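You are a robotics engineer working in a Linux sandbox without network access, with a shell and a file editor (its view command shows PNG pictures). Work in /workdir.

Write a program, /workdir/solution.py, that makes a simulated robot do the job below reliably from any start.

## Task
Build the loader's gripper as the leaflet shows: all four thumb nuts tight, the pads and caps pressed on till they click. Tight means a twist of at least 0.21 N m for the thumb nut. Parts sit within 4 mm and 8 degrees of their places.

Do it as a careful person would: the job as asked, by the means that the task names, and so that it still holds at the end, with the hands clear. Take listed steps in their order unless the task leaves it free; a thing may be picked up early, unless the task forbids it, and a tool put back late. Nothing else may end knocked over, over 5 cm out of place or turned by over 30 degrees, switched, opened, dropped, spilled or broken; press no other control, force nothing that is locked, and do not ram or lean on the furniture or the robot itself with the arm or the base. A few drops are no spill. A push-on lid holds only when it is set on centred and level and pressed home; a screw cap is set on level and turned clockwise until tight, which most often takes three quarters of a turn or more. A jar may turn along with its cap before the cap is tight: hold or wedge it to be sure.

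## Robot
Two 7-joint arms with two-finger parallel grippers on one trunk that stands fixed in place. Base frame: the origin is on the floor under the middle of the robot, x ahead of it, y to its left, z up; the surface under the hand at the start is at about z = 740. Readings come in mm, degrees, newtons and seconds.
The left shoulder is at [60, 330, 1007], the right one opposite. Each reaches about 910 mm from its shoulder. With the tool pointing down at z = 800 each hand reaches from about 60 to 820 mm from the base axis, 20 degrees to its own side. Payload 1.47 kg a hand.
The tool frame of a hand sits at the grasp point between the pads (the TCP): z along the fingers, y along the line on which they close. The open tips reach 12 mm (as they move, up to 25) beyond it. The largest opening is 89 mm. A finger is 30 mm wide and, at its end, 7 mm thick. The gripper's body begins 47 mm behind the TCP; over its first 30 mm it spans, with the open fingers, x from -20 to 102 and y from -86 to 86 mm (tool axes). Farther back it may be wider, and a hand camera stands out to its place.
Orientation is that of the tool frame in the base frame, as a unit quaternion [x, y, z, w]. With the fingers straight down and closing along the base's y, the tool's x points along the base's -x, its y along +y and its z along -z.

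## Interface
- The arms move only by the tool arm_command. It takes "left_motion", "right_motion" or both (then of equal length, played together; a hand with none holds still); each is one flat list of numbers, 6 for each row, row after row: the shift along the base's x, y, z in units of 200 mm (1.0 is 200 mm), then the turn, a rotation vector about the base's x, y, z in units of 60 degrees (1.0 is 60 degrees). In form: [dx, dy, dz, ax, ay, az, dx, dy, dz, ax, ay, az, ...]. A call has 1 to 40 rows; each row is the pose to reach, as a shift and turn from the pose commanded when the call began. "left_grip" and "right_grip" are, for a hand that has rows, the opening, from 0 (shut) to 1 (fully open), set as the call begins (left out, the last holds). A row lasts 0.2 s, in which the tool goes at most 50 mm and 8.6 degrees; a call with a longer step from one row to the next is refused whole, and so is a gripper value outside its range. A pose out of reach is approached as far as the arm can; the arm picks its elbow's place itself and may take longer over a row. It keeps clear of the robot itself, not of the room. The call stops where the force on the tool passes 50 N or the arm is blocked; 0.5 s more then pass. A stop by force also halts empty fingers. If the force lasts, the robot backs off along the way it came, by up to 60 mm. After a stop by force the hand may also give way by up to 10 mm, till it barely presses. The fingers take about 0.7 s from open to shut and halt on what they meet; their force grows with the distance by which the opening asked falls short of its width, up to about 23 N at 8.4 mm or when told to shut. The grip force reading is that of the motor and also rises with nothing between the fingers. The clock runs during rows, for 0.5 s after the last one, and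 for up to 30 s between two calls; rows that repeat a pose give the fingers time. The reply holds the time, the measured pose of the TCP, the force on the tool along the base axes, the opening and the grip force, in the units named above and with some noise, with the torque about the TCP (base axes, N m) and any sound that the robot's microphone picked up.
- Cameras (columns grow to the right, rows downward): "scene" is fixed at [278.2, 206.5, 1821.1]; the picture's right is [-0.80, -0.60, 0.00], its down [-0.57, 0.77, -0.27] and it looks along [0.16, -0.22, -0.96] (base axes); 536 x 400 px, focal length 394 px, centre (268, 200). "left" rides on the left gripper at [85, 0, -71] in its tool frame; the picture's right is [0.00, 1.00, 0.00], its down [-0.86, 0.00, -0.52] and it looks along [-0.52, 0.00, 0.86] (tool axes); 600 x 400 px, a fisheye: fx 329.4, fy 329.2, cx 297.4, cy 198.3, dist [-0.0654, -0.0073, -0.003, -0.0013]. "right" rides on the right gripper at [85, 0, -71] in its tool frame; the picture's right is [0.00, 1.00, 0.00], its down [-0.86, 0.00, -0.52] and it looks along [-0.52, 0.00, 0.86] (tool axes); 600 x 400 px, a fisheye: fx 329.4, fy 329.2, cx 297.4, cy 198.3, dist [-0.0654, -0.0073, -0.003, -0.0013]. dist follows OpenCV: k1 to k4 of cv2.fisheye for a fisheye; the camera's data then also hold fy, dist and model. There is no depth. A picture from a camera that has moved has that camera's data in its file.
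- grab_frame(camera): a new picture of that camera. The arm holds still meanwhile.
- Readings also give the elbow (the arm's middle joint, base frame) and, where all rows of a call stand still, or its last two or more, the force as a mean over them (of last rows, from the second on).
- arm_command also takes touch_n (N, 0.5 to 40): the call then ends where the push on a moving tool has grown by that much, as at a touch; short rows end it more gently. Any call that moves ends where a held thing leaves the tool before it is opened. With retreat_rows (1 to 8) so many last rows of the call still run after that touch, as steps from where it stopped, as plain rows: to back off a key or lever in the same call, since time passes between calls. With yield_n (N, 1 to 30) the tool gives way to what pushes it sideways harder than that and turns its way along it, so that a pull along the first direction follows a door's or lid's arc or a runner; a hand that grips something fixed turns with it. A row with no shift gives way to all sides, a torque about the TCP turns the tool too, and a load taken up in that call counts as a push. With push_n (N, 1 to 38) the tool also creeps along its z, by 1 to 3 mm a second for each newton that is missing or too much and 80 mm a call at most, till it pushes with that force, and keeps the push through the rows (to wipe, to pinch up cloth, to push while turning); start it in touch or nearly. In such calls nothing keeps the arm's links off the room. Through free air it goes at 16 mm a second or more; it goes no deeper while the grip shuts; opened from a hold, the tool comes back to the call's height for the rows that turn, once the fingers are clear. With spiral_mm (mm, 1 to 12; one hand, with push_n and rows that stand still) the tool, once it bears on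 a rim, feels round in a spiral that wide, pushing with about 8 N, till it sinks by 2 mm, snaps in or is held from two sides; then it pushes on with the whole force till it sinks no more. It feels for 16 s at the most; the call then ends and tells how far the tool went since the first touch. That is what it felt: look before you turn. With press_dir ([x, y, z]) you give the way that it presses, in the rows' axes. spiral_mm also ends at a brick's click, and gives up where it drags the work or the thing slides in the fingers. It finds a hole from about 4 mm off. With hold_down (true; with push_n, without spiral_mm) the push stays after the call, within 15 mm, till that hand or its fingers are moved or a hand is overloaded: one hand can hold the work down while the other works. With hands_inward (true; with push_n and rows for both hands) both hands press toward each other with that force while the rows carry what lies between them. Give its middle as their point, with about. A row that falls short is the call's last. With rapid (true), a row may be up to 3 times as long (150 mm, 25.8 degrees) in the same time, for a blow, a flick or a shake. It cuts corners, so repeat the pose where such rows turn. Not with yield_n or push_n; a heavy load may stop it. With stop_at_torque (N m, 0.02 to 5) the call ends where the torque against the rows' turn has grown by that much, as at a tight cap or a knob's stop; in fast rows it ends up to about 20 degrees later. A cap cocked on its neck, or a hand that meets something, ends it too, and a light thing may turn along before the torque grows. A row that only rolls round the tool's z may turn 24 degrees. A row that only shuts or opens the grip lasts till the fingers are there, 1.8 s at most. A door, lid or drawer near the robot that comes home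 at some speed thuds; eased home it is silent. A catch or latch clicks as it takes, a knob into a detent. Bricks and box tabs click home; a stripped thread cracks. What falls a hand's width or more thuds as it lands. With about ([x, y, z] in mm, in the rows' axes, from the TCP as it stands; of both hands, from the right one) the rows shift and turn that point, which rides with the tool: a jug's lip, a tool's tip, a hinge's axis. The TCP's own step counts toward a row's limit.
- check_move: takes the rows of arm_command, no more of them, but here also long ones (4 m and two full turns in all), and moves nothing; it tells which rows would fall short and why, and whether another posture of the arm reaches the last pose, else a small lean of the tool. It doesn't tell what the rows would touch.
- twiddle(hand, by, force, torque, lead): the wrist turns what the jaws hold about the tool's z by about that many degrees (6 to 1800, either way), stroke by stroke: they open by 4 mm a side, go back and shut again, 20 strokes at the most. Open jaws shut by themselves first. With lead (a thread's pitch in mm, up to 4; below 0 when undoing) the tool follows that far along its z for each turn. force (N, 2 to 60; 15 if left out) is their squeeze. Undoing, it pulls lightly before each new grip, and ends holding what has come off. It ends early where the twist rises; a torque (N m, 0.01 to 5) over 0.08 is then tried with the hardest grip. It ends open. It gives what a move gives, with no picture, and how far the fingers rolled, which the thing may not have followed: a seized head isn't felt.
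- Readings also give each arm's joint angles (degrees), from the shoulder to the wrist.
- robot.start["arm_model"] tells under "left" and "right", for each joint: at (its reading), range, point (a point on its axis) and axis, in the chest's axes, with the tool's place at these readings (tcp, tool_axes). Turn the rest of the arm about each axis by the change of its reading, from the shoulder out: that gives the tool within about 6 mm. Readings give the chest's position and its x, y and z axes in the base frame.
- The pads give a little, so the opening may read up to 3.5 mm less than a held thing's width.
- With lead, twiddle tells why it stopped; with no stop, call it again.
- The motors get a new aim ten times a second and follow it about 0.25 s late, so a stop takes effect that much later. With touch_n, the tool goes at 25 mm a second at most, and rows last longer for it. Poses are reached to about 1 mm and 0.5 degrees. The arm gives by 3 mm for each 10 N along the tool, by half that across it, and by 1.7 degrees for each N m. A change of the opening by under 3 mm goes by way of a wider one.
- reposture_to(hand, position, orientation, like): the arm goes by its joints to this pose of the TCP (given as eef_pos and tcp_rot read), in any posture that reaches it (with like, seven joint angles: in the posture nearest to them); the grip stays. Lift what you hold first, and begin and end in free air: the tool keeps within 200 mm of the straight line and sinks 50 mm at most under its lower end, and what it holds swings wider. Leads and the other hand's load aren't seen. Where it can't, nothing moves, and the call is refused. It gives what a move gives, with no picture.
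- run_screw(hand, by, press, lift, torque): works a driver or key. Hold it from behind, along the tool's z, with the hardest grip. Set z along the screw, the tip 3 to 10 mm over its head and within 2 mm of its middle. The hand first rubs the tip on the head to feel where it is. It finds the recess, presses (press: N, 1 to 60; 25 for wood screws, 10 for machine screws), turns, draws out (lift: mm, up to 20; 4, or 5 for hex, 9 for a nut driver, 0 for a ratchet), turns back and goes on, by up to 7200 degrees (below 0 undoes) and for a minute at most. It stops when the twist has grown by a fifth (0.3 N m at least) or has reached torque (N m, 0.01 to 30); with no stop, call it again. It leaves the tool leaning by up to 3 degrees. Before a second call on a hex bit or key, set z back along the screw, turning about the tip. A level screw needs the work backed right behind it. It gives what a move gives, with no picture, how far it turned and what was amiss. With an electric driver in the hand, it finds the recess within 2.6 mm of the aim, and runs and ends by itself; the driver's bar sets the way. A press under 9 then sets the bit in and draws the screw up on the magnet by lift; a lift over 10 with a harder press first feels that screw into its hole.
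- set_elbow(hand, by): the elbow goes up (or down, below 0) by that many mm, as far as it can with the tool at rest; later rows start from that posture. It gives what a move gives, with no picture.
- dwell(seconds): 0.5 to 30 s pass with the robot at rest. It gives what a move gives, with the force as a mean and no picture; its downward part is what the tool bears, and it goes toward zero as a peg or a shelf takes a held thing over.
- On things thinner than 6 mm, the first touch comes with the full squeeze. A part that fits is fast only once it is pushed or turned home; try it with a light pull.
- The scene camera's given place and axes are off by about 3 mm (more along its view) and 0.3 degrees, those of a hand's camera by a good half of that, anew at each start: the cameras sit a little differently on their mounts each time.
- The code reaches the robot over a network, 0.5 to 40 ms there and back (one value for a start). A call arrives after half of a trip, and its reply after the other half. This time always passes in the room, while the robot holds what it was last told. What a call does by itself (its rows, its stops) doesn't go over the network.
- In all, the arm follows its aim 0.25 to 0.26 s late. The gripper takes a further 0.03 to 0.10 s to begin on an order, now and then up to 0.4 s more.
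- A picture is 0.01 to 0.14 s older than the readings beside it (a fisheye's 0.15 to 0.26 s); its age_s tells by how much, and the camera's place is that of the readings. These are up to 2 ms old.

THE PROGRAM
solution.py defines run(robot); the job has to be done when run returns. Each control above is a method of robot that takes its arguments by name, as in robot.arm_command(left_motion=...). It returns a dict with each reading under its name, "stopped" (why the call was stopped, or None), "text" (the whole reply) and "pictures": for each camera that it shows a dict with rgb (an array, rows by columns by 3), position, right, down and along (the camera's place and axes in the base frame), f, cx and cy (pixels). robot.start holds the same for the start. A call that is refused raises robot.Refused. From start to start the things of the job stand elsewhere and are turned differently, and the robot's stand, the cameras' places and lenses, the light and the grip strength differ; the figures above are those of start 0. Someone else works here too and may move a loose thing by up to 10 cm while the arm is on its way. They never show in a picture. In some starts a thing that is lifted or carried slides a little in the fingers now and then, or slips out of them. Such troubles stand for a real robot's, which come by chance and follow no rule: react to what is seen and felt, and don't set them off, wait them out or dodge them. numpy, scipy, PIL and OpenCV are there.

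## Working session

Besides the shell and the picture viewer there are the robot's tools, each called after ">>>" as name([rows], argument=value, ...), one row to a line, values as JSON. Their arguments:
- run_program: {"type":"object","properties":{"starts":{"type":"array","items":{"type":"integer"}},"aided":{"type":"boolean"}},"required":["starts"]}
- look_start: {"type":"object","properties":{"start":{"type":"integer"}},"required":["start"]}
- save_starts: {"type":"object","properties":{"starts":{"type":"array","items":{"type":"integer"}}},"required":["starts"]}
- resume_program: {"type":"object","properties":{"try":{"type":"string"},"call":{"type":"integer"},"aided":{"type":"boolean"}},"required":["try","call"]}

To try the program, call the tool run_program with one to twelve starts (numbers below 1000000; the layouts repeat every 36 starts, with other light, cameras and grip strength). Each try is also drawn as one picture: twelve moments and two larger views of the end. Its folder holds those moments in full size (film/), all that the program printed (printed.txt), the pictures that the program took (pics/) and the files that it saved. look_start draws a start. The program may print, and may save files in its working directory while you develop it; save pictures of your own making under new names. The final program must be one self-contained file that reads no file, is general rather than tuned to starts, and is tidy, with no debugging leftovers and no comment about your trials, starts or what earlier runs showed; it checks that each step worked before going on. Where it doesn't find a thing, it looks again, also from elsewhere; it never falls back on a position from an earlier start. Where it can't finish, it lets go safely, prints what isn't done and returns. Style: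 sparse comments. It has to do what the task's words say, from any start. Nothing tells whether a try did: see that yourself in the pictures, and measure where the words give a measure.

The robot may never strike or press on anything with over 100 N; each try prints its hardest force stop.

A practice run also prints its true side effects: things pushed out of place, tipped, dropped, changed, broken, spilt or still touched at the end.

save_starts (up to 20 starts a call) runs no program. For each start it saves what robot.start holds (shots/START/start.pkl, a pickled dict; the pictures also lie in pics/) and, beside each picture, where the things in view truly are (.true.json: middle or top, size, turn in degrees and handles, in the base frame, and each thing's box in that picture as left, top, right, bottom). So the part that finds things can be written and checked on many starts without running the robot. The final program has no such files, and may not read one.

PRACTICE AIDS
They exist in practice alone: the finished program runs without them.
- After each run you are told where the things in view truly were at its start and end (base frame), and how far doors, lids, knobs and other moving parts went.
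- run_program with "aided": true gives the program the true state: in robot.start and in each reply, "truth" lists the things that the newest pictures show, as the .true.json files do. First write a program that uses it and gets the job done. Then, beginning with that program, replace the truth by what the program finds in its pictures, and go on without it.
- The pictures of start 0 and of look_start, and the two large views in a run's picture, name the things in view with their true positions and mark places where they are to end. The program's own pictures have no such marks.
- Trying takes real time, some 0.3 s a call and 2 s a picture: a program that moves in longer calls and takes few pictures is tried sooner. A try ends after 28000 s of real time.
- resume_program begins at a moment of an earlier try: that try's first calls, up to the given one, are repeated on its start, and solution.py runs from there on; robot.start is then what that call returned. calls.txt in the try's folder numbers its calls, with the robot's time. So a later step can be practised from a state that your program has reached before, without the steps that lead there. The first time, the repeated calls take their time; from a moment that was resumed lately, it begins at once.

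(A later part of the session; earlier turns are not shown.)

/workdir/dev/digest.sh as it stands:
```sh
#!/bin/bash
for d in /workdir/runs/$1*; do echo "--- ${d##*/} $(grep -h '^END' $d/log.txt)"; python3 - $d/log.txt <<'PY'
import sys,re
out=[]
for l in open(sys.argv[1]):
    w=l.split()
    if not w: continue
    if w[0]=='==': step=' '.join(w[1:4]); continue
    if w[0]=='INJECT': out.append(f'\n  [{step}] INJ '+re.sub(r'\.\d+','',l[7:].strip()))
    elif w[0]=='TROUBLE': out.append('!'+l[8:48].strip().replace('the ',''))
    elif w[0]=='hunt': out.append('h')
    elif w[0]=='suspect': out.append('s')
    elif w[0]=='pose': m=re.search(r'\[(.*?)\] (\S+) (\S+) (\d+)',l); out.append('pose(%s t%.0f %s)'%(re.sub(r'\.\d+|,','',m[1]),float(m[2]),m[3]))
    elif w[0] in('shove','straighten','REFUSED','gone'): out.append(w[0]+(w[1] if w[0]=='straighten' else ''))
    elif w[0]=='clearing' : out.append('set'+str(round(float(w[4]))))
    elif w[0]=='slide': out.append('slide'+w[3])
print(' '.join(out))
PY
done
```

>>> run_program(starts=[397,758,1119,1481,1842,2204,2566,2930,3295,3660,4019,4365])

```text
start 397: the program ran to its end; ended at 1944 s after 582 calls; force stops 0; side effects: none; picture: runs/023_start397/film.png
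truly, at the start (base frame, mm): air cylinder middle [612.0, 331.0, 761.0], turned 86.0 degrees; slide rail middle [522.0, 286.0, 745.0], turned -171.0 degrees; flanged bush middle [420.0, 371.0, 751.0], turned -43.0 degrees; finger lever middle [418.0, 125.0, 755.0], turned -90.0 degrees; toggle link middle [706.0, -178.0, 746.0], turned -14.0 degrees; spacer sleeve middle [441.0, -280.0, 749.0], turned 143.0 degrees; flanged bush middle [496.0, 179.0, 751.0], turned 88.0 degrees; finger lever middle [370.0, -172.0, 755.0], turned 95.0 degrees; toggle link middle [449.0, -75.0, 746.0], turned 121.0 degrees; spacer sleeve middle [449.0, -226.0, 749.0], turned 81.0 degrees; cover plate middle [644.0, -384.0, 745.0], turned 114.0 degrees; jaw pad middle [733.0, -106.0, 751.0], turned -24.0 degrees; port cap middle [459.0, 9.0, 753.0], turned -37.0 degrees; jaw pad middle [484.0, -172.0, 751.0], turned 138.0 degrees; port cap middle [374.0, 104.0, 753.0], turned 11.0 degrees; thumb nut middle [748.0, -485.0, 758.0], turned 160.0 degrees
truly, at the end (base frame, mm): air cylinder middle [576.0, 89.0, 793.0], turned -90.0 degrees; slide rail middle [576.0, -99.0, 777.0], turned -90.0 degrees; flanged bush middle [539.0, -25.0, 783.0], turned -69.0 degrees; finger lever middle [606.0, -85.0, 797.0], turned -95.0 degrees; toggle link middle [602.0, 25.0, 800.0], turned 124.0 degrees; spacer sleeve middle [612.0, -25.0, 803.0], turned 158.0 degrees; flanged bush middle [611.0, -25.0, 783.0], turned 10.0 degrees; finger lever middle [545.0, -85.0, 797.0], turned -85.0 degrees; toggle link middle [549.0, 25.0, 800.0], turned -126.0 degrees; spacer sleeve middle [540.0, -25.0, 803.0], turned 95.0 degrees; cover plate middle [575.0, -11.0, 817.0], turned -90.0 degrees; jaw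 pad middle [553.0, -175.0, 805.0], turned 26.0 degrees; port cap middle [576.0, 88.0, 817.0], turned -49.0 degrees; jaw pad middle [598.0, -175.0, 805.0], turned 43.0 degrees; port cap middle [576.0, 132.0, 817.0], turned 72.0 degrees; thumb nut middle [539.0, -25.0, 840.0], turned 67.0 degrees
The gripper is built.

start 758: the program ran to its end; ended at 1999 s after 611 calls; force stops 0; side effects: none; picture: runs/023_start758/film.png
truly, at the start (base frame, mm): air cylinder middle [529.0, 396.0, 761.0], turned 100.0 degrees; slide rail middle [530.0, -177.0, 745.0], turned 5.0 degrees; flanged bush middle [728.0, 176.0, 751.0], turned 162.0 degrees; finger lever middle [404.0, 124.0, 755.0], turned -88.0 degrees; toggle link middle [760.0, -70.0, 746.0], turned -177.0 degrees; spacer sleeve middle [618.0, -467.0, 749.0], turned -159.0 degrees; flanged bush middle [676.0, 342.0, 751.0], turned 124.0 degrees; finger lever middle [468.0, -191.0, 755.0], turned -102.0 degrees; toggle link middle [549.0, -307.0, 746.0], turned -103.0 degrees; spacer sleeve middle [437.0, -354.0, 749.0], turned -85.0 degrees; cover plate middle [715.0, -395.0, 745.0], turned 59.0 degrees; jaw pad middle [519.0, 21.0, 751.0], turned 57.0 degrees; port cap middle [494.0, 250.0, 753.0], turned -142.0 degrees; jaw pad middle [449.0, -437.0, 751.0], turned 51.0 degrees; port cap middle [773.0, 51.0, 753.0], turned 164.0 degrees; thumb nut middle [395.0, -146.0, 758.0], turned 167.0 degrees
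truly, at the end (base frame, mm): air cylinder middle [626.0, 89.0, 793.0], turned -90.0 degrees; slide rail middle [626.0, -100.0, 777.0], turned 89.0 degrees; flanged bush middle [589.0, -25.0, 783.0], turned -135.0 degrees; finger lever middle [594.0, -83.0, 797.0], turned -85.0 degrees; toggle link middle [600.0, 25.0, 800.0], turned -126.0 degrees; finger lever middle [656.0, -83.0, 797.0], turned -95.0 degrees; toggle link middle [651.0, 26.0, 800.0], turned 125.0 degrees; spacer sleeve middle [590.0, -25.0, 803.0], turned -40.0 degrees; cover plate middle [626.0, -11.0, 817.0], turned -90.0 degrees; jaw pad middle [602.0, -174.0, 805.0], turned 14.0 degrees; port cap middle [626.0, 88.0, 817.0], turned -157.0 degrees; jaw pad middle [648.0, -173.0, 805.0], turned -43.0 degrees; port cap middle [626.0, 132.0, 817.0], turned 28.0 degrees; thumb nut middle [665.0, 110.0, 802.0], turned 169.0 degrees; thumb nut middle [585.0, 110.0, 802.0], turned 180.0 degrees; thumb nut middle [661.0, -25.0, 840.0], turned 147.0 degrees
The gripper is built.

start 1119: the program ran to its end; ended at 1704 s after 492 calls; force stops 0; side effects: none; picture: runs/023_start1119/film.png
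truly, at the start (base frame, mm): air cylinder middle [664.0, 443.0, 761.0], turned 19.0 degrees; slide rail middle [395.0, -49.0, 745.0], turned 142.0 degrees; flanged bush middle [493.0, 412.0, 751.0], turned -99.0 degrees; finger lever middle [388.0, 200.0, 755.0], turned 65.0 degrees; toggle link middle [362.0, -173.0, 746.0], turned 65.0 degrees; spacer sleeve middle [345.0, -284.0, 749.0], turned -153.0 degrees; flanged bush middle [380.0, 364.0, 751.0], turned 11.0 degrees; finger lever middle [297.0, -101.0, 755.0], turned -92.0 degrees; toggle link middle [616.0, -353.0, 746.0], turned -141.0 degrees; spacer sleeve middle [397.0, -319.0, 749.0], turned -92.0 degrees; cover plate middle [633.0, -242.0, 745.0], turned -72.0 degrees; jaw pad middle [422.0, -407.0, 751.0], turned 128.0 degrees; port cap middle [704.0, 241.0, 753.0], turned 85.0 degrees; jaw pad middle [529.0, -391.0, 751.0], turned -118.0 degrees; port cap middle [634.0, 168.0, 753.0], turned -45.0 degrees; thumb nut middle [298.0, -294.0, 758.0], turned 172.0 degrees
truly, at the end (base frame, mm): air cylinder middle [526.0, 138.0, 793.0], turned -90.0 degrees; slide rail middle [526.0, -49.0, 777.0], turned 90.0 degrees; flanged bush middle [562.0, 25.0, 783.0], turned -140.0 degrees; finger lever middle [557.0, -34.0, 797.0], turned -95.0 degrees; toggle link middle [501.0, 74.0, 800.0], turned 55.0 degrees; spacer sleeve middle [489.0, 25.0, 803.0], turned -47.0 degrees; flanged bush middle [489.0, 25.0, 783.0], turned 70.0 degrees; finger lever middle [495.0, -35.0, 797.0], turned -85.0 degrees; toggle link middle [552.0, 75.0, 800.0], turned 127.0 degrees; spacer sleeve middle [561.0, 25.0, 803.0], turned 88.0 degrees; cover plate middle [526.0, 39.0, 817.0], turned -90.0 degrees; jaw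 pad middle [549.0, -124.0, 805.0], turned -57.0 degrees; port cap middle [526.0, 137.0, 817.0], turned -96.0 degrees; jaw pad middle [502.0, -125.0, 805.0], turned -23.0 degrees; port cap middle [526.0, 181.0, 817.0], turned -180.0 degrees; thumb nut middle [489.0, 25.0, 840.0], turned 164.0 degrees
The gripper is built.

start 1481: the program ran to its end; ended at 1972 s after 595 calls; force stops 0; side effects: none; picture: runs/023_start1481/film.png
truly, at the start (base frame, mm): air cylinder middle [676.0, 327.0, 761.0], turned 103.0 degrees; slide rail middle [508.0, -17.0, 745.0], turned 45.0 degrees; flanged bush middle [615.0, 174.0, 751.0], turned 7.0 degrees; finger lever middle [436.0, 62.0, 755.0], turned -90.0 degrees; toggle link middle [542.0, 224.0, 746.0], turned 148.0 degrees; spacer sleeve middle [719.0, -260.0, 749.0], turned -33.0 degrees; flanged bush middle [435.0, 211.0, 751.0], turned -118.0 degrees; finger lever middle [471.0, -262.0, 755.0], turned -110.0 degrees; toggle link middle [463.0, -110.0, 746.0], turned -84.0 degrees; spacer sleeve middle [855.0, -422.0, 749.0], turned -117.0 degrees; cover plate middle [801.0, -265.0, 745.0], turned -1.0 degrees; jaw pad middle [404.0, -115.0, 751.0], turned 14.0 degrees; port cap middle [505.0, 67.0, 753.0], turned -168.0 degrees; jaw pad middle [438.0, -472.0, 751.0], turned 124.0 degrees; port cap middle [468.0, 285.0, 753.0], turned -84.0 degrees; thumb nut middle [623.0, -415.0, 758.0], turned -56.0 degrees
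truly, at the end (base frame, mm): air cylinder middle [626.0, 39.0, 793.0], turned -90.0 degrees; slide rail middle [626.0, -149.0, 777.0], turned -90.0 degrees; flanged bush middle [589.0, -75.0, 783.0], turned -41.0 degrees; finger lever middle [594.0, -133.0, 797.0], turned -85.0 degrees; toggle link middle [600.0, -24.0, 800.0], turned -125.0 degrees; finger lever middle [656.0, -134.0, 797.0], turned -94.0 degrees; toggle link middle [651.0, -24.0, 800.0], turned 125.0 degrees; spacer sleeve middle [589.0, -76.0, 803.0], turned -86.0 degrees; cover plate middle [626.0, -61.0, 817.0], turned -90.0 degrees; jaw pad middle [601.0, -224.0, 805.0], turned 63.0 degrees; port cap middle [626.0, 82.0, 817.0], turned -107.0 degrees; jaw pad middle [649.0, -225.0, 805.0], turned 30.0 degrees; port cap middle [626.0, 38.0, 817.0], turned -95.0 degrees; thumb nut middle [661.0, -75.0, 840.0], turned -57.0 degrees; thumb nut middle [665.0, 60.0, 802.0], turned -106.0 degrees; thumb nut middle [589.0, -75.0, 840.0], turned -76.0 degrees
The gripper is built.

start 1842: the program ran to its end; ended at 1870 s after 558 calls; force stops 0; side effects: none; picture: runs/023_start1842/film.png
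truly, at the start (base frame, mm): air cylinder middle [731.0, 305.0, 761.0], turned 123.0 degrees; slide rail middle [478.0, 41.0, 745.0], turned -169.0 degrees; flanged bush middle [531.0, 447.0, 751.0], turned -93.0 degrees; finger lever middle [463.0, 174.0, 755.0], turned -146.0 degrees; toggle link middle [495.0, -78.0, 746.0], turned -14.0 degrees; spacer sleeve middle [661.0, -307.0, 749.0], turned -134.0 degrees; flanged bush middle [503.0, 298.0, 751.0], turned 124.0 degrees; finger lever middle [426.0, -89.0, 755.0], turned 93.0 degrees; toggle link middle [514.0, -465.0, 746.0], turned -158.0 degrees; spacer sleeve middle [672.0, -258.0, 749.0], turned 48.0 degrees; cover plate middle [817.0, -404.0, 745.0], turned -67.0 degrees; jaw pad middle [775.0, -33.0, 751.0], turned -73.0 degrees; port cap middle [767.0, 148.0, 753.0], turned 137.0 degrees; jaw pad middle [767.0, -248.0, 751.0], turned -154.0 degrees; port cap middle [634.0, 448.0, 753.0], turned 170.0 degrees; thumb nut middle [836.0, -210.0, 758.0], turned 58.0 degrees
truly, at the end (base frame, mm): air cylinder middle [625.0, 140.0, 793.0], turned -90.0 degrees; slide rail middle [626.0, -49.0, 777.0], turned 90.0 degrees; finger lever middle [657.0, -34.0, 797.0], turned -95.0 degrees; toggle link middle [600.0, 76.0, 800.0], turned 54.0 degrees; flanged bush middle [589.0, 25.0, 783.0], turned -85.0 degrees; finger lever middle [595.0, -34.0, 797.0], turned -85.0 degrees; toggle link middle [651.0, 76.0, 800.0], turned 126.0 degrees; spacer sleeve middle [589.0, 26.0, 803.0], turned 79.0 degrees; cover plate middle [624.0, 39.0, 817.0], turned -90.0 degrees; jaw pad middle [603.0, -124.0, 805.0], turned -38.0 degrees; port cap middle [625.0, 183.0, 817.0], turned 153.0 degrees; jaw pad middle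 [649.0, -124.0, 805.0], turned -144.0 degrees; port cap middle [625.0, 139.0, 817.0], turned -144.0 degrees; thumb nut middle [589.0, 25.0, 840.0], turned 77.0 degrees; thumb nut middle [585.0, 160.0, 802.0], turned -156.0 degrees; thumb nut middle [665.0, 160.0, 802.0], turned -64.0 degrees
The gripper is built.

start 2204: the program ran to its end; ended at 1925 s after 571 calls; force stops 0; side effects: none; picture: runs/023_start2204/film.png
truly, at the start (base frame, mm): air cylinder middle [456.0, 390.0, 761.0], turned -68.0 degrees; slide rail middle [278.0, 81.0, 745.0], turned -98.0 degrees; flanged bush middle [358.0, 12.0, 751.0], turned -70.0 degrees; finger lever middle [258.0, 226.0, 755.0], turned -82.0 degrees; toggle link middle [604.0, 254.0, 746.0], turned -63.0 degrees; spacer sleeve middle [598.0, 27.0, 749.0], turned 173.0 degrees; flanged bush middle [359.0, 85.0, 751.0], turned 106.0 degrees; finger lever middle [280.0, -63.0, 755.0], turned -96.0 degrees; toggle link middle [355.0, -145.0, 746.0], turned 55.0 degrees; spacer sleeve middle [228.0, -93.0, 749.0], turned -168.0 degrees; cover plate middle [427.0, -254.0, 745.0], turned 90.0 degrees; jaw pad middle [591.0, -335.0, 751.0], turned -98.0 degrees; port cap middle [374.0, 157.0, 753.0], turned 19.0 degrees; jaw pad middle [475.0, -323.0, 751.0], turned 153.0 degrees; port cap middle [333.0, 148.0, 753.0], turned 171.0 degrees; thumb nut middle [274.0, -228.0, 758.0], turned 85.0 degrees
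truly, at the end (base frame, mm): air cylinder middle [476.0, 188.0, 793.0], turned -90.0 degrees; slide rail middle [475.0, 0.0, 777.0], turned -90.0 degrees; finger lever middle [444.0, 16.0, 797.0], turned -85.0 degrees; toggle link middle [501.0, 124.0, 800.0], turned -55.0 degrees; spacer sleeve middle [439.0, 74.0, 803.0], turned -22.0 degrees; finger lever middle [506.0, 15.0, 797.0], turned -95.0 degrees; toggle link middle [449.0, 125.0, 800.0], turned 53.0 degrees; spacer sleeve middle [512.0, 75.0, 803.0], turned -18.0 degrees; cover plate middle [474.0, 88.0, 817.0], turned -90.0 degrees; jaw pad middle [499.0, -75.0, 805.0], turned 167.0 degrees; port cap middle [476.0, 187.0, 817.0], turned 79.0 degrees; jaw pad middle [453.0, -74.0, 805.0], turned 174.0 degrees; port cap middle [476.0, 231.0, 817.0], turned -129.0 degrees; thumb nut middle [511.0, 75.0, 840.0], turned 63.0 degrees; thumb nut middle [435.0, 210.0, 802.0], turned 36.0 degrees; thumb nut middle [515.0, 210.0, 802.0], turned 96.0 degrees
The gripper is built.

start 2566: the program ran to its end; ended at 1738 s after 501 calls; force stops 0; side effects: none; picture: runs/023_start2566/film.png
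truly, at the start (base frame, mm): air cylinder middle [711.0, 266.0, 761.0], turned -48.0 degrees; slide rail middle [571.0, 359.0, 745.0], turned -30.0 degrees; flanged bush middle [513.0, 262.0, 751.0], turned -87.0 degrees; finger lever middle [375.0, 123.0, 755.0], turned -87.0 degrees; toggle link middle [442.0, 101.0, 746.0], turned 112.0 degrees; spacer sleeve middle [489.0, -423.0, 749.0], turned -66.0 degrees; flanged bush middle [664.0, 372.0, 751.0], turned -143.0 degrees; finger lever middle [385.0, -150.0, 755.0], turned -90.0 degrees; toggle link middle [391.0, -320.0, 746.0], turned -92.0 degrees; spacer sleeve middle [427.0, -523.0, 749.0], turned 139.0 degrees; cover plate middle [710.0, -104.0, 745.0], turned -14.0 degrees; jaw pad middle [435.0, 10.0, 751.0], turned -73.0 degrees; port cap middle [345.0, 360.0, 753.0], turned 88.0 degrees; jaw pad middle [595.0, -271.0, 751.0], turned -41.0 degrees; port cap middle [446.0, 303.0, 753.0], turned -113.0 degrees; thumb nut middle [547.0, -453.0, 758.0], turned 36.0 degrees
truly, at the end (base frame, mm): air cylinder middle [575.0, 88.0, 793.0], turned -90.0 degrees; slide rail middle [575.0, -99.0, 777.0], turned -90.0 degrees; flanged bush middle [539.0, -25.0, 783.0], turned -118.0 degrees; finger lever middle [606.0, -85.0, 797.0], turned -95.0 degrees; toggle link middle [550.0, 25.0, 800.0], turned -127.0 degrees; spacer sleeve middle [611.0, -26.0, 803.0], turned -36.0 degrees; flanged bush middle [611.0, -26.0, 783.0], turned 171.0 degrees; finger lever middle [544.0, -85.0, 797.0], turned -85.0 degrees; toggle link middle [602.0, 24.0, 800.0], turned -54.0 degrees; spacer sleeve middle [539.0, -26.0, 803.0], turned -161.0 degrees; cover plate middle [576.0, -11.0, 817.0], turned -90.0 degrees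; jaw pad middle [552.0, -175.0, 805.0], turned -38.0 degrees; port cap middle [575.0, 87.0, 817.0], turned 58.0 degrees; jaw pad middle [598.0, -175.0, 805.0], turned -30.0 degrees; port cap middle [575.0, 131.0, 817.0], turned 97.0 degrees; thumb nut middle [615.0, 110.0, 802.0], turned -71.0 degrees
The gripper is built.

start 2930: the program ran to its end; ended at 2510 s after 526 calls; force stops 0; side effects: none; picture: runs/023_start2930/film.png
truly, at the start (base frame, mm): air cylinder middle [661.0, 392.0, 761.0], turned -109.0 degrees; slide rail middle [445.0, -122.0, 745.0], turned 5.0 degrees; flanged bush middle [468.0, 34.0, 751.0], turned 32.0 degrees; finger lever middle [645.0, 226.0, 755.0], turned 175.0 degrees; toggle link middle [508.0, -342.0, 746.0], turned -110.0 degrees; spacer sleeve middle [780.0, -218.0, 749.0], turned -94.0 degrees; flanged bush middle [796.0, 211.0, 751.0], turned 148.0 degrees; finger lever middle [485.0, -149.0, 755.0], turned -90.0 degrees; toggle link middle [616.0, -432.0, 746.0], turned -177.0 degrees; spacer sleeve middle [599.0, -491.0, 749.0], turned -23.0 degrees; cover plate middle [801.0, -31.0, 745.0], turned -177.0 degrees; jaw pad middle [469.0, -448.0, 751.0], turned 38.0 degrees; port cap middle [568.0, -92.0, 753.0], turned -123.0 degrees; jaw pad middle [765.0, -287.0, 751.0], turned 85.0 degrees; port cap middle [555.0, 389.0, 753.0], turned -18.0 degrees; thumb nut middle [684.0, -333.0, 758.0], turned 85.0 degrees
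truly, at the end (base frame, mm): air cylinder middle [661.0, 392.0, 761.0], turned -109.0 degrees; slide rail middle [676.0, -99.0, 777.0], turned 91.0 degrees; flanged bush middle [468.0, 34.0, 751.0], turned 32.0 degrees; finger lever middle [645.0, 226.0, 755.0], turned 175.0 degrees; toggle link middle [508.0, -342.0, 746.0], turned -110.0 degrees; spacer sleeve middle [780.0, -218.0, 749.0], turned -94.0 degrees; flanged bush middle [796.0, 211.0, 751.0], turned 148.0 degrees; finger lever middle [485.0, -149.0, 755.0], turned -90.0 degrees; toggle link middle [616.0, -432.0, 746.0], turned -177.0 degrees; spacer sleeve middle [599.0, -491.0, 749.0], turned -23.0 degrees; cover plate middle [801.0, -31.0, 745.0], turned -177.0 degrees; jaw pad middle [469.0, -448.0, 751.0], turned 38.0 degrees; port cap middle [568.0, -92.0, 753.0], turned -123.0 degrees; jaw pad middle [765.0, -287.0, 751.0], turned 85.0 degrees; port cap middle [555.0, 389.0, 753.0], turned -18.0 degrees; thumb nut middle [684.0, -333.0, 758.0], turned 85.0 degrees
Stopped: no air cylinder is to be found.
Not fitted: air cylinder, thumb nut, thumb nut, flanged bush, flanged bush, finger lever, finger lever, toggle link, toggle link, spacer sleeve, spacer sleeve, cover plate, thumb nut, thumb nut, port cap, port cap, jaw pad, jaw pad

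start 3295: the program ran to its end; ended at 1879 s after 554 calls; force stops 0; side effects: none; picture: runs/023_start3295/film.png
truly, at the start (base frame, mm): air cylinder middle [592.0, 360.0, 761.0], turned -6.0 degrees; slide rail middle [578.0, 521.0, 745.0], turned 16.0 degrees; flanged bush middle [599.0, 260.0, 751.0], turned 174.0 degrees; finger lever middle [429.0, 159.0, 755.0], turned -96.0 degrees; toggle link middle [549.0, -289.0, 746.0], turned -107.0 degrees; spacer sleeve middle [631.0, -431.0, 749.0], turned -142.0 degrees; flanged bush middle [492.0, 306.0, 751.0], turned 55.0 degrees; finger lever middle [506.0, 29.0, 755.0], turned 89.0 degrees; toggle link middle [730.0, 140.0, 746.0], turned 91.0 degrees; spacer sleeve middle [766.0, -222.0, 749.0], turned -7.0 degrees; cover plate middle [886.0, -288.0, 745.0], turned -20.0 degrees; jaw pad middle [707.0, 43.0, 751.0], turned 140.0 degrees; port cap middle [482.0, 206.0, 753.0], turned 66.0 degrees; jaw pad middle [418.0, -232.0, 751.0], turned -73.0 degrees; port cap middle [715.0, 295.0, 753.0], turned 162.0 degrees; thumb nut middle [475.0, -446.0, 758.0], turned 15.0 degrees
truly, at the end (base frame, mm): air cylinder middle [625.0, 138.0, 793.0], turned -90.0 degrees; slide rail middle [626.0, -49.0, 777.0], turned 90.0 degrees; flanged bush middle [589.0, 25.0, 783.0], turned 129.0 degrees; finger lever middle [656.0, -35.0, 797.0], turned -95.0 degrees; toggle link middle [651.0, 73.0, 800.0], turned -55.0 degrees; spacer sleeve middle [662.0, 25.0, 803.0], turned 173.0 degrees; flanged bush middle [661.0, 24.0, 783.0], turned 54.0 degrees; finger lever middle [594.0, -35.0, 797.0], turned -85.0 degrees; toggle link middle [599.0, 75.0, 800.0], turned -127.0 degrees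; spacer sleeve middle [590.0, 25.0, 803.0], turned 23.0 degrees; cover plate middle [626.0, 39.0, 817.0], turned -90.0 degrees; jaw pad middle [602.0, -125.0, 805.0], turned -156.0 degrees; port cap middle [625.0, 181.0, 817.0], turned -69.0 degrees; jaw pad middle [647.0, -125.0, 805.0], turned -64.0 degrees; port cap middle [625.0, 137.0, 817.0], turned 148.0 degrees; thumb nut middle [585.0, 160.0, 802.0], turned 26.0 degrees
The gripper is built.

start 3660: the program ran to its end; ended at 1806 s after 513 calls; force stops 0; side effects: none; picture: runs/023_start3660/film.png
truly, at the start (base frame, mm): air cylinder middle [657.0, 363.0, 761.0], turned -47.0 degrees; slide rail middle [335.0, -6.0, 745.0], turned 165.0 degrees; flanged bush middle [423.0, 381.0, 751.0], turned -33.0 degrees; finger lever middle [377.0, 296.0, 755.0], turned 5.0 degrees; toggle link middle [420.0, 151.0, 746.0], turned 85.0 degrees; spacer sleeve middle [661.0, -380.0, 749.0], turned 6.0 degrees; flanged bush middle [345.0, 245.0, 751.0], turned -115.0 degrees; finger lever middle [336.0, -173.0, 755.0], turned -84.0 degrees; toggle link middle [280.0, -235.0, 746.0], turned 88.0 degrees; spacer sleeve middle [303.0, -367.0, 749.0], turned 87.0 degrees; cover plate middle [672.0, -288.0, 745.0], turned -89.0 degrees; jaw pad middle [483.0, -278.0, 751.0], turned -111.0 degrees; port cap middle [483.0, 415.0, 753.0], turned -48.0 degrees; jaw pad middle [662.0, -69.0, 751.0], turned -172.0 degrees; port cap middle [381.0, 203.0, 753.0], turned 148.0 degrees; thumb nut middle [564.0, -289.0, 758.0], turned -139.0 degrees
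truly, at the end (base frame, mm): air cylinder middle [525.0, 89.0, 793.0], turned -90.0 degrees; slide rail middle [526.0, -99.0, 777.0], turned 90.0 degrees; flanged bush middle [561.0, -26.0, 783.0], turned -78.0 degrees; finger lever middle [556.0, -85.0, 797.0], turned -95.0 degrees; toggle link middle [552.0, 25.0, 800.0], turned -55.0 degrees; spacer sleeve middle [561.0, -25.0, 803.0], turned -159.0 degrees; flanged bush middle [489.0, -25.0, 783.0], turned -160.0 degrees; finger lever middle [494.0, -84.0, 797.0], turned -84.0 degrees; toggle link middle [499.0, 26.0, 800.0], turned -128.0 degrees; spacer sleeve middle [490.0, -25.0, 803.0], turned 132.0 degrees; cover plate middle [526.0, -11.0, 817.0], turned -90.0 degrees; jaw pad middle [548.0, -175.0, 805.0], turned -57.0 degrees; port cap middle [525.0, 88.0, 817.0], turned -78.0 degrees; jaw pad middle [503.0, -174.0, 805.0], turned -121.0 degrees; port cap middle [525.0, 132.0, 817.0], turned 13.0 degrees; thumb nut middle [485.0, 110.0, 802.0], turned 113.0 degrees
The gripper is built.

start 4019: the program ran to its end; ended at 1660 s after 473 calls; force stops 0; side effects: none; picture: runs/023_start4019/film.png
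truly, at the start (base frame, mm): air cylinder middle [750.0, 432.0, 761.0], turned 27.0 degrees; slide rail middle [697.0, 16.0, 745.0], turned 143.0 degrees; flanged bush middle [486.0, 300.0, 751.0], turned -102.0 degrees; finger lever middle [438.0, 105.0, 755.0], turned -94.0 degrees; toggle link middle [389.0, -304.0, 746.0], turned 156.0 degrees; spacer sleeve middle [681.0, -220.0, 749.0], turned -83.0 degrees; flanged bush middle [536.0, 261.0, 751.0], turned -180.0 degrees; finger lever middle [368.0, -107.0, 755.0], turned -86.0 degrees; toggle link middle [491.0, -282.0, 746.0], turned 99.0 degrees; spacer sleeve middle [489.0, -116.0, 749.0], turned -70.0 degrees; cover plate middle [597.0, -237.0, 745.0], turned 85.0 degrees; jaw pad middle [662.0, -465.0, 751.0], turned -129.0 degrees; port cap middle [458.0, 406.0, 753.0], turned 149.0 degrees; jaw pad middle [376.0, -399.0, 751.0], turned 13.0 degrees; port cap middle [348.0, 58.0, 753.0], turned 176.0 degrees; thumb nut middle [428.0, -96.0, 758.0], turned -156.0 degrees
truly, at the end (base frame, mm): air cylinder middle [576.0, 139.0, 793.0], turned -90.0 degrees; slide rail middle [576.0, -50.0, 777.0], turned -90.0 degrees; flanged bush middle [611.0, 25.0, 783.0], turned 31.0 degrees; finger lever middle [607.0, -34.0, 797.0], turned -95.0 degrees; toggle link middle [602.0, 75.0, 800.0], turned -54.0 degrees; spacer sleeve middle [611.0, 25.0, 803.0], turned 7.0 degrees; flanged bush middle [539.0, 24.0, 783.0], turned 121.0 degrees; finger lever middle [544.0, -34.0, 797.0], turned -86.0 degrees; toggle link middle [550.0, 75.0, 800.0], turned -126.0 degrees; spacer sleeve middle [539.0, 25.0, 803.0], turned -146.0 degrees; cover plate middle [575.0, 39.0, 817.0], turned -90.0 degrees; jaw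 pad middle [551.0, -125.0, 805.0], turned 145.0 degrees; port cap middle [576.0, 138.0, 817.0], turned 119.0 degrees; jaw pad middle [599.0, -124.0, 805.0], turned 38.0 degrees; port cap middle [576.0, 182.0, 817.0], turned -124.0 degrees; thumb nut middle [615.0, 160.0, 802.0], turned -151.0 degrees
The gripper is built.

start 4365: the program ran to its end; ended at 2038 s after 611 calls; force stops 0; side effects: none; picture: runs/023_start4365/film.png
truly, at the start (base frame, mm): air cylinder middle [805.0, 194.0, 761.0], turned 8.0 degrees; slide rail middle [519.0, 162.0, 745.0], turned -169.0 degrees; flanged bush middle [508.0, 421.0, 751.0], turned 180.0 degrees; finger lever middle [431.0, 176.0, 755.0], turned 70.0 degrees; toggle link middle [748.0, 52.0, 746.0], turned 26.0 degrees; spacer sleeve middle [674.0, -358.0, 749.0], turned 110.0 degrees; flanged bush middle [641.0, 376.0, 751.0], turned -150.0 degrees; finger lever middle [421.0, -90.0, 755.0], turned -96.0 degrees; toggle link middle [514.0, -135.0, 746.0], turned -102.0 degrees; spacer sleeve middle [535.0, -486.0, 749.0], turned 175.0 degrees; cover plate middle [661.0, -245.0, 745.0], turned 105.0 degrees; jaw pad middle [547.0, -215.0, 751.0], turned 45.0 degrees; port cap middle [760.0, 320.0, 753.0], turned 57.0 degrees; jaw pad middle [487.0, -207.0, 751.0], turned 64.0 degrees; port cap middle [710.0, 150.0, 753.0], turned -173.0 degrees; thumb nut middle [642.0, -413.0, 758.0], turned -138.0 degrees
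truly, at the end (base frame, mm): air cylinder middle [625.0, 139.0, 793.0], turned -90.0 degrees; slide rail middle [626.0, -49.0, 777.0], turned -90.0 degrees; finger lever middle [657.0, -34.0, 797.0], turned -95.0 degrees; toggle link middle [600.0, 75.0, 800.0], turned -126.0 degrees; flanged bush middle [589.0, 25.0, 783.0], turned 165.0 degrees; finger lever middle [594.0, -34.0, 797.0], turned -85.0 degrees; toggle link middle [652.0, 75.0, 800.0], turned -53.0 degrees; spacer sleeve middle [589.0, 25.0, 803.0], turned 12.0 degrees; cover plate middle [626.0, 39.0, 817.0], turned -90.0 degrees; jaw pad middle [648.0, -124.0, 805.0], turned 100.0 degrees; port cap middle [625.0, 138.0, 817.0], turned -138.0 degrees; jaw pad middle [603.0, -124.0, 805.0], turned 159.0 degrees; port cap middle [625.0, 182.0, 817.0], turned -82.0 degrees; thumb nut middle [665.0, 160.0, 802.0], turned 114.0 degrees; thumb nut middle [661.0, 25.0, 840.0], turned 3.0 degrees; thumb nut middle [585.0, 160.0, 802.0], turned -112.0 degrees
The gripper is built.
```

```bash
cd /workdir; dev/digest.sh 023 | cut -c1-400; grep -v "^  #" runs/023_start2930/log.txt | cut -c1-200 | head -90; ls runs/023_start2930 | head -60
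```

```text
--- 023_start1119 END real 2454.45 cpu 330.42
slide1.75] set0
--- 023_start1481 END real 2877.06 cpu 429.81
set0 slide2.38] slide-5.96] !spacer sleeve slipped out h slide-0.12] gone !spacer sleeve isn't where it was set0 set0 !cover plate slipped out h straighten2.1 straighten2.92
--- 023_start1842 END real 2772.08 cpu 411.12
set0 set0 set0 set0 slide-0.23] set0 set0
--- 023_start2204 END real 3014.13 cpu 480.5
h s slide-0.14] set0 gone !flanged bush isn't where it was set0 slide0.03] set0 set0 slide0.02] straighten2.79
--- 023_start2566 END real 2519.11 cpu 365.11
gone !thumb nut isn't where it was set0 set0
--- 023_start2930 END real 4981.95 cpu 1963.17
gone gone gone gone gone gone gone gone gone gone gone gone gone gone slide-0.37] !slide rail doesn't go onto its pins set0 slide0.28] !slide rail isn't seen in its seat h s pose(675 -99 775 t180 0.69) slide0.32] !slide rail doesn't go onto its pins set0 gone slide0.05] !slide rail doesn't go onto its pins set0 slide0.06] gone gone !air cylinder isn't where it was h gone gone s gone gone pose(660 
--- 023_start3295 END real 2849.86 cpu 475.04
set0 slide1.6] slide1.43] set0 shove h set0 set0 slide-0.06]
--- 023_start3660 END real 2728.63 cpu 401.58
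h s set0 set0
--- 023_start397 END real 2865.01 cpu 419.89
!slide rail slipped out h slide1.57] slide1.72] !thumb nut slipped out h s pose(672 -53 752 t75 0.8) set0 h slide-0.37] straighten2.12 straighten2.03
--- 023_start4019 END real 2392.16 cpu 321.3
slide-1.56]
--- 023_start4365 END real 2945.79 cpu 451.71
set0 set0 set0 !finger lever slipped out h slide2.78] gone set0 set0 !cover plate slipped out h set0 slide0.31] slide-0.06] !port cap needs another grip set0
--- 023_start758 END real 2992.9 cpu 427.12
slide0.14] gone slide-0.22] slide2.26] slide1.59] !toggle link slipped out h !toggle link slipped out h set0 !cover plate slipped out h !cover plate slipped out h slide-0.2] set0 slide0.06] set0
base [684.84, -23.21, 740.0] -89.79
calibrated [-3.31, -2.73, 0.26, -3.69, 0.87, -0.42, -0.1, 0.74, -0.28, -0.76, -1.25, 0.99, -0.3, 0.11, 0.54] 0.92
base [681.53, -25.94, 740.0] -89.53
new cover plate [808.71, -31.25, 740.0] -176.68 0.66 0.98 0
new jaw pad [773.54, -289.44, 740.0] 0.0 0.83 0.96 0
new port cap [558.0, 393.88, 740.0] 0.0 0.74 0.85 0
new port cap [574.31, -95.71, 740.0] 0.0 0.71 0.95 0
new toggle link [515.0, -345.99, 740.0] 70.52 0.9 0.88 0
new toggle link [623.41, -434.54, 740.0] 3.06 0.87 0.89 0
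new flanged bush [803.66, 214.51, 740.0] 0.0 0.9 0.7 0
new flanged bush [471.13, 31.63, 740.0] 0.0 0.89 0.8 0
new finger lever [708.1, 222.48, 740.0] 175.05 0.96 0.88 0
new finger lever [489.43, -93.48, 740.0] -89.68 0.91 0.91 0
new air cylinder [671.53, 417.49, 740.0] -108.42 0.78 0.81 0
new slide rail [449.78, -126.27, 740.0] 95.44 0.82 0.89 0
new thumb nut [692.11, -336.5, 740.0] 0.0 0.84 0.92 0
new thumb nut [609.62, -289.91, 740.0] 0.0 0.77 0.95 0
new thumb nut [718.69, -389.84, 740.0] 0.0 0.66 0.96 0
gone toggle link [515.0, -345.99, 740.0]
gone toggle link [623.41, -434.54, 740.0]
new jaw pad [468.46, -449.18, 740.0] 0.0 0.9 0.96 0
new toggle link [616.16, -434.37, 740.0] 2.48 0.91 0.81 0
new toggle link [508.57, -344.09, 740.0] 69.91 0.87 0.91 0
new spacer sleeve [781.94, -220.52, 740.0] 0.0 0.95 0.82 0
new spacer sleeve [599.31, -493.76, 740.0] 0.0 0.95 0.84 0
new thumb nut [851.47, -281.71, 740.0] 0.0 0.67 0.92 0
gone cover plate [806.69, -28.26, 740.0]
new cover plate [799.5, -26.26, 740.0] -176.69 0.92 0.95 0
gone port cap [570.19, -92.53, 740.0]
gone thumb nut [855.55, -278.21, 740.0]
gone cover plate [799.5, -26.26, 740.0]
new cover plate [798.02, -35.37, 740.0] -177.03 0.91 0.67 0
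new port cap [560.28, -98.81, 740.0] 0.0 0.58 0.72 0
new thumb nut [850.0, -291.74, 740.0] 0.0 0.42 0.95 0
gone flanged bush [792.94, 217.15, 740.0]
gone cover plate [798.02, -35.37, 740.0]
gone port cap [560.28, -98.81, 740.0]
new cover plate [806.37, -35.05, 740.0] -176.13 0.75 0.75 0
new port cap [568.93, -99.8, 740.0] 0.0 0.83 0.81 0
new flanged bush [800.19, 212.61, 740.0] 0.0 0.95 0.78 0
gone flanged bush [471.33, 30.46, 740.0]
gone cover plate [806.37, -35.05, 740.0]
gone port cap [568.93, -99.8, 740.0]
new cover plate [800.51, -33.23, 740.0] -176.96 0.75 0.8 0
new port cap [567.02, -93.87, 740.0] 0.0 0.8 0.75 0
new flanged bush [468.0, 33.93, 740.0] 0.0 0.75 0.9 0
gone spacer sleeve [785.91, -217.71, 740.0]
gone jaw pad [771.74, -287.94, 740.0]
new jaw pad [763.3, -288.08, 740.0] 0.0 0.89 0.86 0
new spacer sleeve [778.56, -219.49, 740.0] 0.0 0.99 0.93 0
== 18 slide rail real 240.03 cpu 52.14
choose slide rail [443.74, -122.67, 740.0] right True 2.43 24 tilt 0.0
pre slide rail [446.03, -124.31, 740.0] [2.3, -1.64, 0.0] 94.39
hold [0.82, -0.74, 26.07] [0.0, 0.0, 27.1] [0.09, 0.05, 0.34] 0.89
SEAT slide rail 8.52
slide [-0.08, -0.02, -0.37] 0.99
SEAT slide rail 8.62
SEAT slide rail 8.33
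SEAT slide rail 8.53
SEAT slide rail 8.63
SEAT slide rail 8.53
SEAT slide rail 8.34
TROUBLE the slide rail doesn't go onto its pins
clearing [459.91, 172.27, 740.23] 0.11 tool 0.0
SET 0.51
choose slide rail [459.91, 172.27, 740.0] right True 1.57 34 tilt 0.0
pre slide rail [460.73, 171.76, 740.0] [0.83, -0.5, 0.0] -89.95
hold [1.4, -0.56, 27.42] [0.0, 0.0, 27.1] [-0.03, 0.29, 0.49] 0.83
SEAT slide rail 7.87
slide [0.08, 0.1, 0.28] 0.97
SEAT slide rail 7.87
SEAT slide rail 7.49
SEAT slide rail 7.87
SEAT slide rail -0.12
seated slide rail [-1.34, -2.14, -0.56] [74.28, -7.23] -89.96 0.68 611
TROUBLE the slide rail isn't seen in its seat
hunt slide rail []
suspect [672.76, -103.23, 772.0]
likely slide rail 0.61
pose slide rail [675.39, -99.93, 775.92] 179.94 0.69 829 [(180, 198), (0, 197), (0, 195), (180, 193), (180, 191), (0, 190), (129, -13), (51, -18)]
choose slide rail [675.39, -99.93, 770.92] right True 0.67 34 tilt 0.0
pre slide rail [676.14, -99.0, 770.92] [0.75, 0.93, 0.0] 0.8
hold [-0.35, -0.7, 26.36] [0.0, 0.0, 27.1] [-0.01, 0.19, 0.52] 0.88
SEAT slide rail 7.35
slide [0.14, 0.02, 0.32] 0.93
SEAT slide rail 7.35
SEAT slide rail 7.15
SEAT slide rail 7.34
SEAT slide rail 7.24
SEAT slide rail 7.34
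calls.txt
dbg_021_pre.jpg
dbg_025_grip.jpg
dbg_030_hand.jpg
dbg_053_pre.jpg
dbg_057_grip.jpg
dbg_063_hand.jpg
dbg_077_done.jpg
dbg_091_stray.jpg
dbg_093_stray.jpg
dbg_095_stray.jpg
dbg_098_pre.jpg
dbg_102_grip.jpg
dbg_106_hand.jpg
dbg_129_pre.jpg
dbg_133_grip.jpg
dbg_139_hand.jpg
dbg_162_pre.jpg
dbg_166_grip.jpg
dbg_172_hand.jpg
dbg_190_done.jpg
dbg_198_pre.jpg
dbg_354_pre.jpg
film
film.png
log.txt
pics
printed.txt
solution.py
state
views.pkl
```

```bash
cd /workdir; for d in runs/02[013]_*; do echo "${d##*/} $(grep '^base\|^calib' $d/log.txt | tr '\n' ' ')"; done; ls runs/023_start2930/pics | head -40
```

```text
020_start0 base [574.53, -24.74, 740.0] -89.78 calibrated [0.35, -0.25, -0.2, 0.32, 1.09, -1.4, -0.03, -0.07, 0.01, 0.1, -0.13, 0.64, 0.02, 0.08, 0.02] 0.47 base [574.88, -24.99, 740.0] -89.99 
020_start11 base [572.87, -27.42, 740.0] -89.94 calibrated [1.97, 1.89, -0.19, 1.97, 0.92, -0.54, -0.18, 0.01, 0.07, 0.69, -0.1, 1.23, -0.12, 0.15, 0.18] 0.47 base [574.84, -25.52, 740.0] -90.13 
020_start12 base [523.81, -75.67, 740.0] -89.78 calibrated [0.54, 0.5, -0.2, 0.45, 0.21, 0.39, -0.0, -0.05, -0.16, -0.07, -1.25, 1.44, -0.04, 0.06, 0.18] 0.6 base [524.35, -75.16, 740.0] -89.99 
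020_start13 base [524.81, -76.72, 740.0] -90.12 calibrated [0.34, 1.29, 0.12, -0.13, -0.04, -0.19, -0.02, 0.18, -0.02, 0.56, -0.21, 0.29, -0.0, 0.01, -0.01] 0.48 base [525.15, -75.44, 740.0] -90.0 
020_start15 base [573.5, -26.99, 740.0] -90.0 calibrated [1.55, 1.76, 0.03, 0.14, 0.8, 0.25, -0.09, 0.14, -0.04, 1.95, 0.43, -2.41, -0.16, 0.15, -0.03] 0.49 base [575.06, -25.23, 740.0] -89.96 
020_start16 base [526.0, 24.79, 740.0] -89.98 calibrated [-1.61, -0.19, -0.23, -0.77, -1.21, 3.52, 0.02, -0.1, 0.08, 1.77, -1.43, 1.74, 0.07, 0.09, 0.14] 0.52 base [524.39, 24.61, 740.0] -90.2 
020_start17 base [527.11, -74.9, 740.0] -89.5 calibrated [-1.51, -0.28, -0.45, 0.75, -0.89, -0.89, 0.13, -0.11, 0.17, -0.83, 1.25, -0.39, -0.09, 0.1, 0.17] 0.47 base [525.61, -75.17, 740.0] -89.95 
020_start18 base [674.85, -26.09, 740.0] -90.58 calibrated [0.22, 0.74, 0.53, 0.06, 0.49, 0.23, -0.16, 0.1, 0.06, -0.76, 1.32, 0.63, -0.04, 0.13, -0.4] 0.48 base [675.07, -25.36, 740.0] -90.05 
020_start19 base [626.74, 22.74, 740.0] -90.09 calibrated [-1.44, 2.41, 0.16, 1.23, 0.6, -0.82, 0.01, 0.09, 0.01, 0.46, -1.53, 0.04, 0.09, 0.17, 0.16] 0.46 base [625.3, 25.14, 740.0] -89.93 
020_start4 base [522.03, -76.12, 740.0] -90.05 calibrated [2.9, 1.17, 0.1, -1.79, 1.61, -0.61, -0.16, 0.24, -0.18, 0.39, 0.22, -1.25, -0.15, 0.16, -0.05] 0.56 base [524.93, -74.94, 740.0] -89.95 
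020_start7 base [573.98, -22.92, 740.0] -89.89 calibrated [1.08, -1.88, -0.02, 0.47, -0.34, -2.9, 0.03, 0.06, -0.01, -0.1, 1.23, -0.83, -0.02, -0.17, -0.1] 0.44 base [575.05, -24.8, 740.0] -89.91 
020_start9 base [627.5, 22.89, 740.0] -89.91 calibrated [-2.16, 1.93, -0.05, 0.54, 0.21, 0.35, 0.05, 0.14, 0.02, 1.66, -0.91, 2.68, 0.03, 0.1, -0.3] 0.53 base [625.34, 24.83, 740.0] -89.96 
021_start20 base [526.15, -72.52, 740.0] -89.83 calibrated [-0.87, -2.27, -0.21, -1.0, -1.24, -1.18, 0.07, 0.14, -0.12, 0.03, -0.14, -0.92, 0.21, -0.04, 0.14] 0.45 base [525.28, -74.79, 740.0] -90.05 
021_start21 base [522.96, -75.25, 740.0] -89.75 calibrated [1.93, 0.57, -0.36, 0.39, 0.31, -2.92, 0.04, 0.03, -0.0, 0.2, 1.65, -0.71, -0.2, -0.17, 0.17] 0.47 base [524.89, -74.68, 740.0] -90.11 
021_start22 base [522.72, -75.22, 740.0] -89.99 calibrated [2.16, 0.36, -0.05, 1.74, 0.0, 2.82, -0.02, 0.2, -0.01, 1.86, 0.98, 2.64, -0.12, -0.05, -0.22] 0.49 base [524.88, -74.85, 740.0] -90.03 
021_start23 base [577.46, 22.46, 740.0] -89.93 calibrated [-1.92, 2.32, -0.05, 0.1, -1.18, -0.01, 0.04, 0.18, -0.05, 2.43, -1.64, 1.79, 0.04, 0.06, 0.0] 0.51 base [575.54, 24.78, 740.0] -89.99 
021_start24 base [523.41, -24.96, 740.0] -89.9 calibrated [1.58, 0.83, -0.12, 2.51, 0.58, -1.64, 0.11, -0.12, -0.04, 2.02, 0.67, 0.94, -0.14, -0.11, 0.05] 0.53 base [525.0, -24.13, 740.0] -90.02 
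021_start25 base [576.09, -76.64, 740.0] -90.07 calibrated [-0.71, 1.41, 0.07, 0.1, -0.47, -0.39, 0.04, 0.14, -0.08, -0.24, -2.44, 1.72, 0.1, 0.09, -0.0] 0.46 base [575.37, -75.24, 740.0] -90.0 
021_start26 base [624.48, 22.06, 740.0] -90.04 calibrated [0.35, 2.25, 0.05, -0.19, 0.67, 4.3, 0.01, 0.25, -0.03, 1.6, 0.88, -3.42, -0.07, 0.06, -0.11] 0.51 base [624.83, 24.31, 740.0] -89.99 
021_start27 base [525.62, -73.09, 740.0] -89.72 calibrated [-0.99, -1.88, -0.27, 0.76, 1.2, -1.81, -0.18, 0.29, 0.02, -1.76, 1.43, -1.14, -0.07, 0.01, -0.09] 0.49 base [524.63, -74.97, 740.0] -89.99 
021_start28 base [675.04, -28.09, 740.0] -90.02 calibrated [-0.19, 2.6, 0.03, -0.17, -0.12, 4.04, 0.01, 0.08, -0.11, 0.67, -0.43, 3.81, 0.2, 0.17, -0.09] 0.52 base [674.85, -25.49, 740.0] -89.99 
021_start29 base [622.61, -77.88, 740.0] -90.09 calibrated [2.16, 2.52, 0.07, 0.78, 1.22, 2.5, 0.03, 0.15, -0.15, -0.63, -0.25, -0.03, -0.11, -0.08, -0.07] 0.44 base [624.77, -75.36, 740.0] -90.02 
021_start30 base [623.26, -76.27, 740.0] -90.04 calibrated [1.62, 0.68, -0.04, 0.5, 0.03, 1.32, -0.17, -0.04, -0.18, 2.01, -0.61, 0.77, -0.12, 0.12, 0.08] 0.49 base [624.88, -75.58, 740.0] -90.08 
021_start31 base [574.77, -26.64, 740.0] -90.11 calibrated [0.47, 1.52, 0.21, 0.18, -0.94, 0.16, -0.17, 0.13, -0.12, 0.93, -0.37, 2.98, 0.18, 0.04, -0.13] 0.43 base [575.23, -25.12, 740.0] -89.89 
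023_start1119 base [525.95, 24.45, 740.0] -89.88 calibrated [-1.07, 0.17, -0.22, 0.56, 1.71, -1.77, 0.28, -0.08, -0.01, 1.09, -1.87, -3.88, -0.05, 0.11, 0.16] 0.52 base [524.88, 24.62, 740.0] -90.11 
023_start1481 base [623.92, -74.16, 740.0] -89.67 calibrated [1.59, -0.75, -0.23, 0.25, -0.14, 1.66, -0.1, -0.08, -0.14, -0.62, 0.13, 2.03, -0.14, 0.03, 0.17] 0.48 base [625.51, -74.91, 740.0] -89.91 
023_start1842 base [624.47, 22.61, 740.0] -89.9 calibrated [0.48, 2.47, -0.09, 0.81, 0.2, 0.83, -0.08, 0.12, 0.08, 2.55, -0.91, -1.07, -0.13, 0.01, 0.08] 0.59 base [624.95, 25.08, 740.0] -89.99 
023_start2204 base [476.8, 72.54, 740.0] -90.13 calibrated [-1.6, 1.68, 0.1, 0.12, -2.41, 1.1, -0.1, 0.08, 0.05, 0.03, -0.59, -2.71, 0.05, 0.06, 0.01] 0.48 base [475.2, 74.22, 740.0] -90.03 
023_start2566 base [575.16, -24.97, 740.0] -90.0 calibrated [-0.59, -0.24, -0.1, -0.61, 0.5, -0.1, 0.11, 0.03, 0.07, -0.07, 1.19, -0.88, -0.04, 0.12, 0.07] 0.45 base [574.57, -25.21, 740.0] -90.1 
023_start2930 base [684.84, -23.21, 740.0] -89.79 calibrated [-3.31, -2.73, 0.26, -3.69, 0.87, -0.42, -0.1, 0.74, -0.28, -0.76, -1.25, 0.99, -0.3, 0.11, 0.54] 0.92 base [681.53, -25.94, 740.0] -89.53 
023_start3295 base [623.24, 23.86, 740.0] -89.95 calibrated [1.9, 1.15, -0.06, 1.1, 1.56, 1.4, -0.06, 0.15, -0.06, 1.17, -0.26, 1.35, -0.12, -0.0, 0.02] 0.5 base [625.14, 25.01, 740.0] -90.01 
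023_start3660 base [523.74, -25.38, 740.0] -89.93 calibrated [1.31, 0.45, 0.02, 1.22, -0.95, 0.19, -0.21, 0.03, -0.01, -0.66, 0.17, -0.15, -0.26, 0.13, -0.25] 0.48 base [525.04, -24.93, 740.0] -89.91 
023_start397 base [573.49, -26.36, 740.0] -89.8 calibrated [1.79, 1.39, -0.22, 0.88, -0.45, -1.69, 0.01, 0.25, -0.11, -0.36, 0.11, -1.05, -0.04, 0.09, 0.22] 0.53 base [575.28, -24.97, 740.0] -90.02 
023_start4019 base [576.71, 23.72, 740.0] -89.86 calibrated [-1.42, 1.47, -0.19, -0.61, 0.18, -0.09, 0.22, 0.16, 0.06, 2.45, -0.66, -1.04, -0.03, 0.01, 0.1] 0.51 base [575.29, 25.18, 740.0] -90.05 
023_start4365 base [624.48, 23.23, 740.0] -90.02 calibrated [0.63, 2.36, 0.07, 3.0, 1.42, -2.76, 0.01, 0.08, 0.02, 0.69, 0.42, -0.8, -0.02, 0.12, -0.08] 0.48 base [625.11, 25.58, 740.0] -89.95 
023_start758 base [625.07, -27.46, 740.0] -89.94 calibrated [0.53, 2.52, -0.02, 0.4, 0.82, 2.01, 0.1, 0.22, -0.13, 1.02, 0.61, 1.62, 0.0, 0.1, -0.04] 0.49 base [625.61, -24.94, 740.0] -89.96 
000_left.json
000_left.png
000_right.json
000_right.png
000_scene.json
000_scene.png
004_left.json
004_left.png
007_left.json
007_left.png
009_left.json
009_left.png
012_left.json
012_left.png
016_right.json
016_right.png
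019_right.json
019_right.png
021_right.json
021_right.png
024_right.json
024_right.png
028_right.json
028_right.png
033_right.json
033_right.png
040_right.json
040_right.png
070_right.json
070_right.png
075_right.json
075_right.png
081_right.json
081_right.png
097_right.json
097_right.png
099_right.json
099_right.png
101_right.json
101_right.png
```

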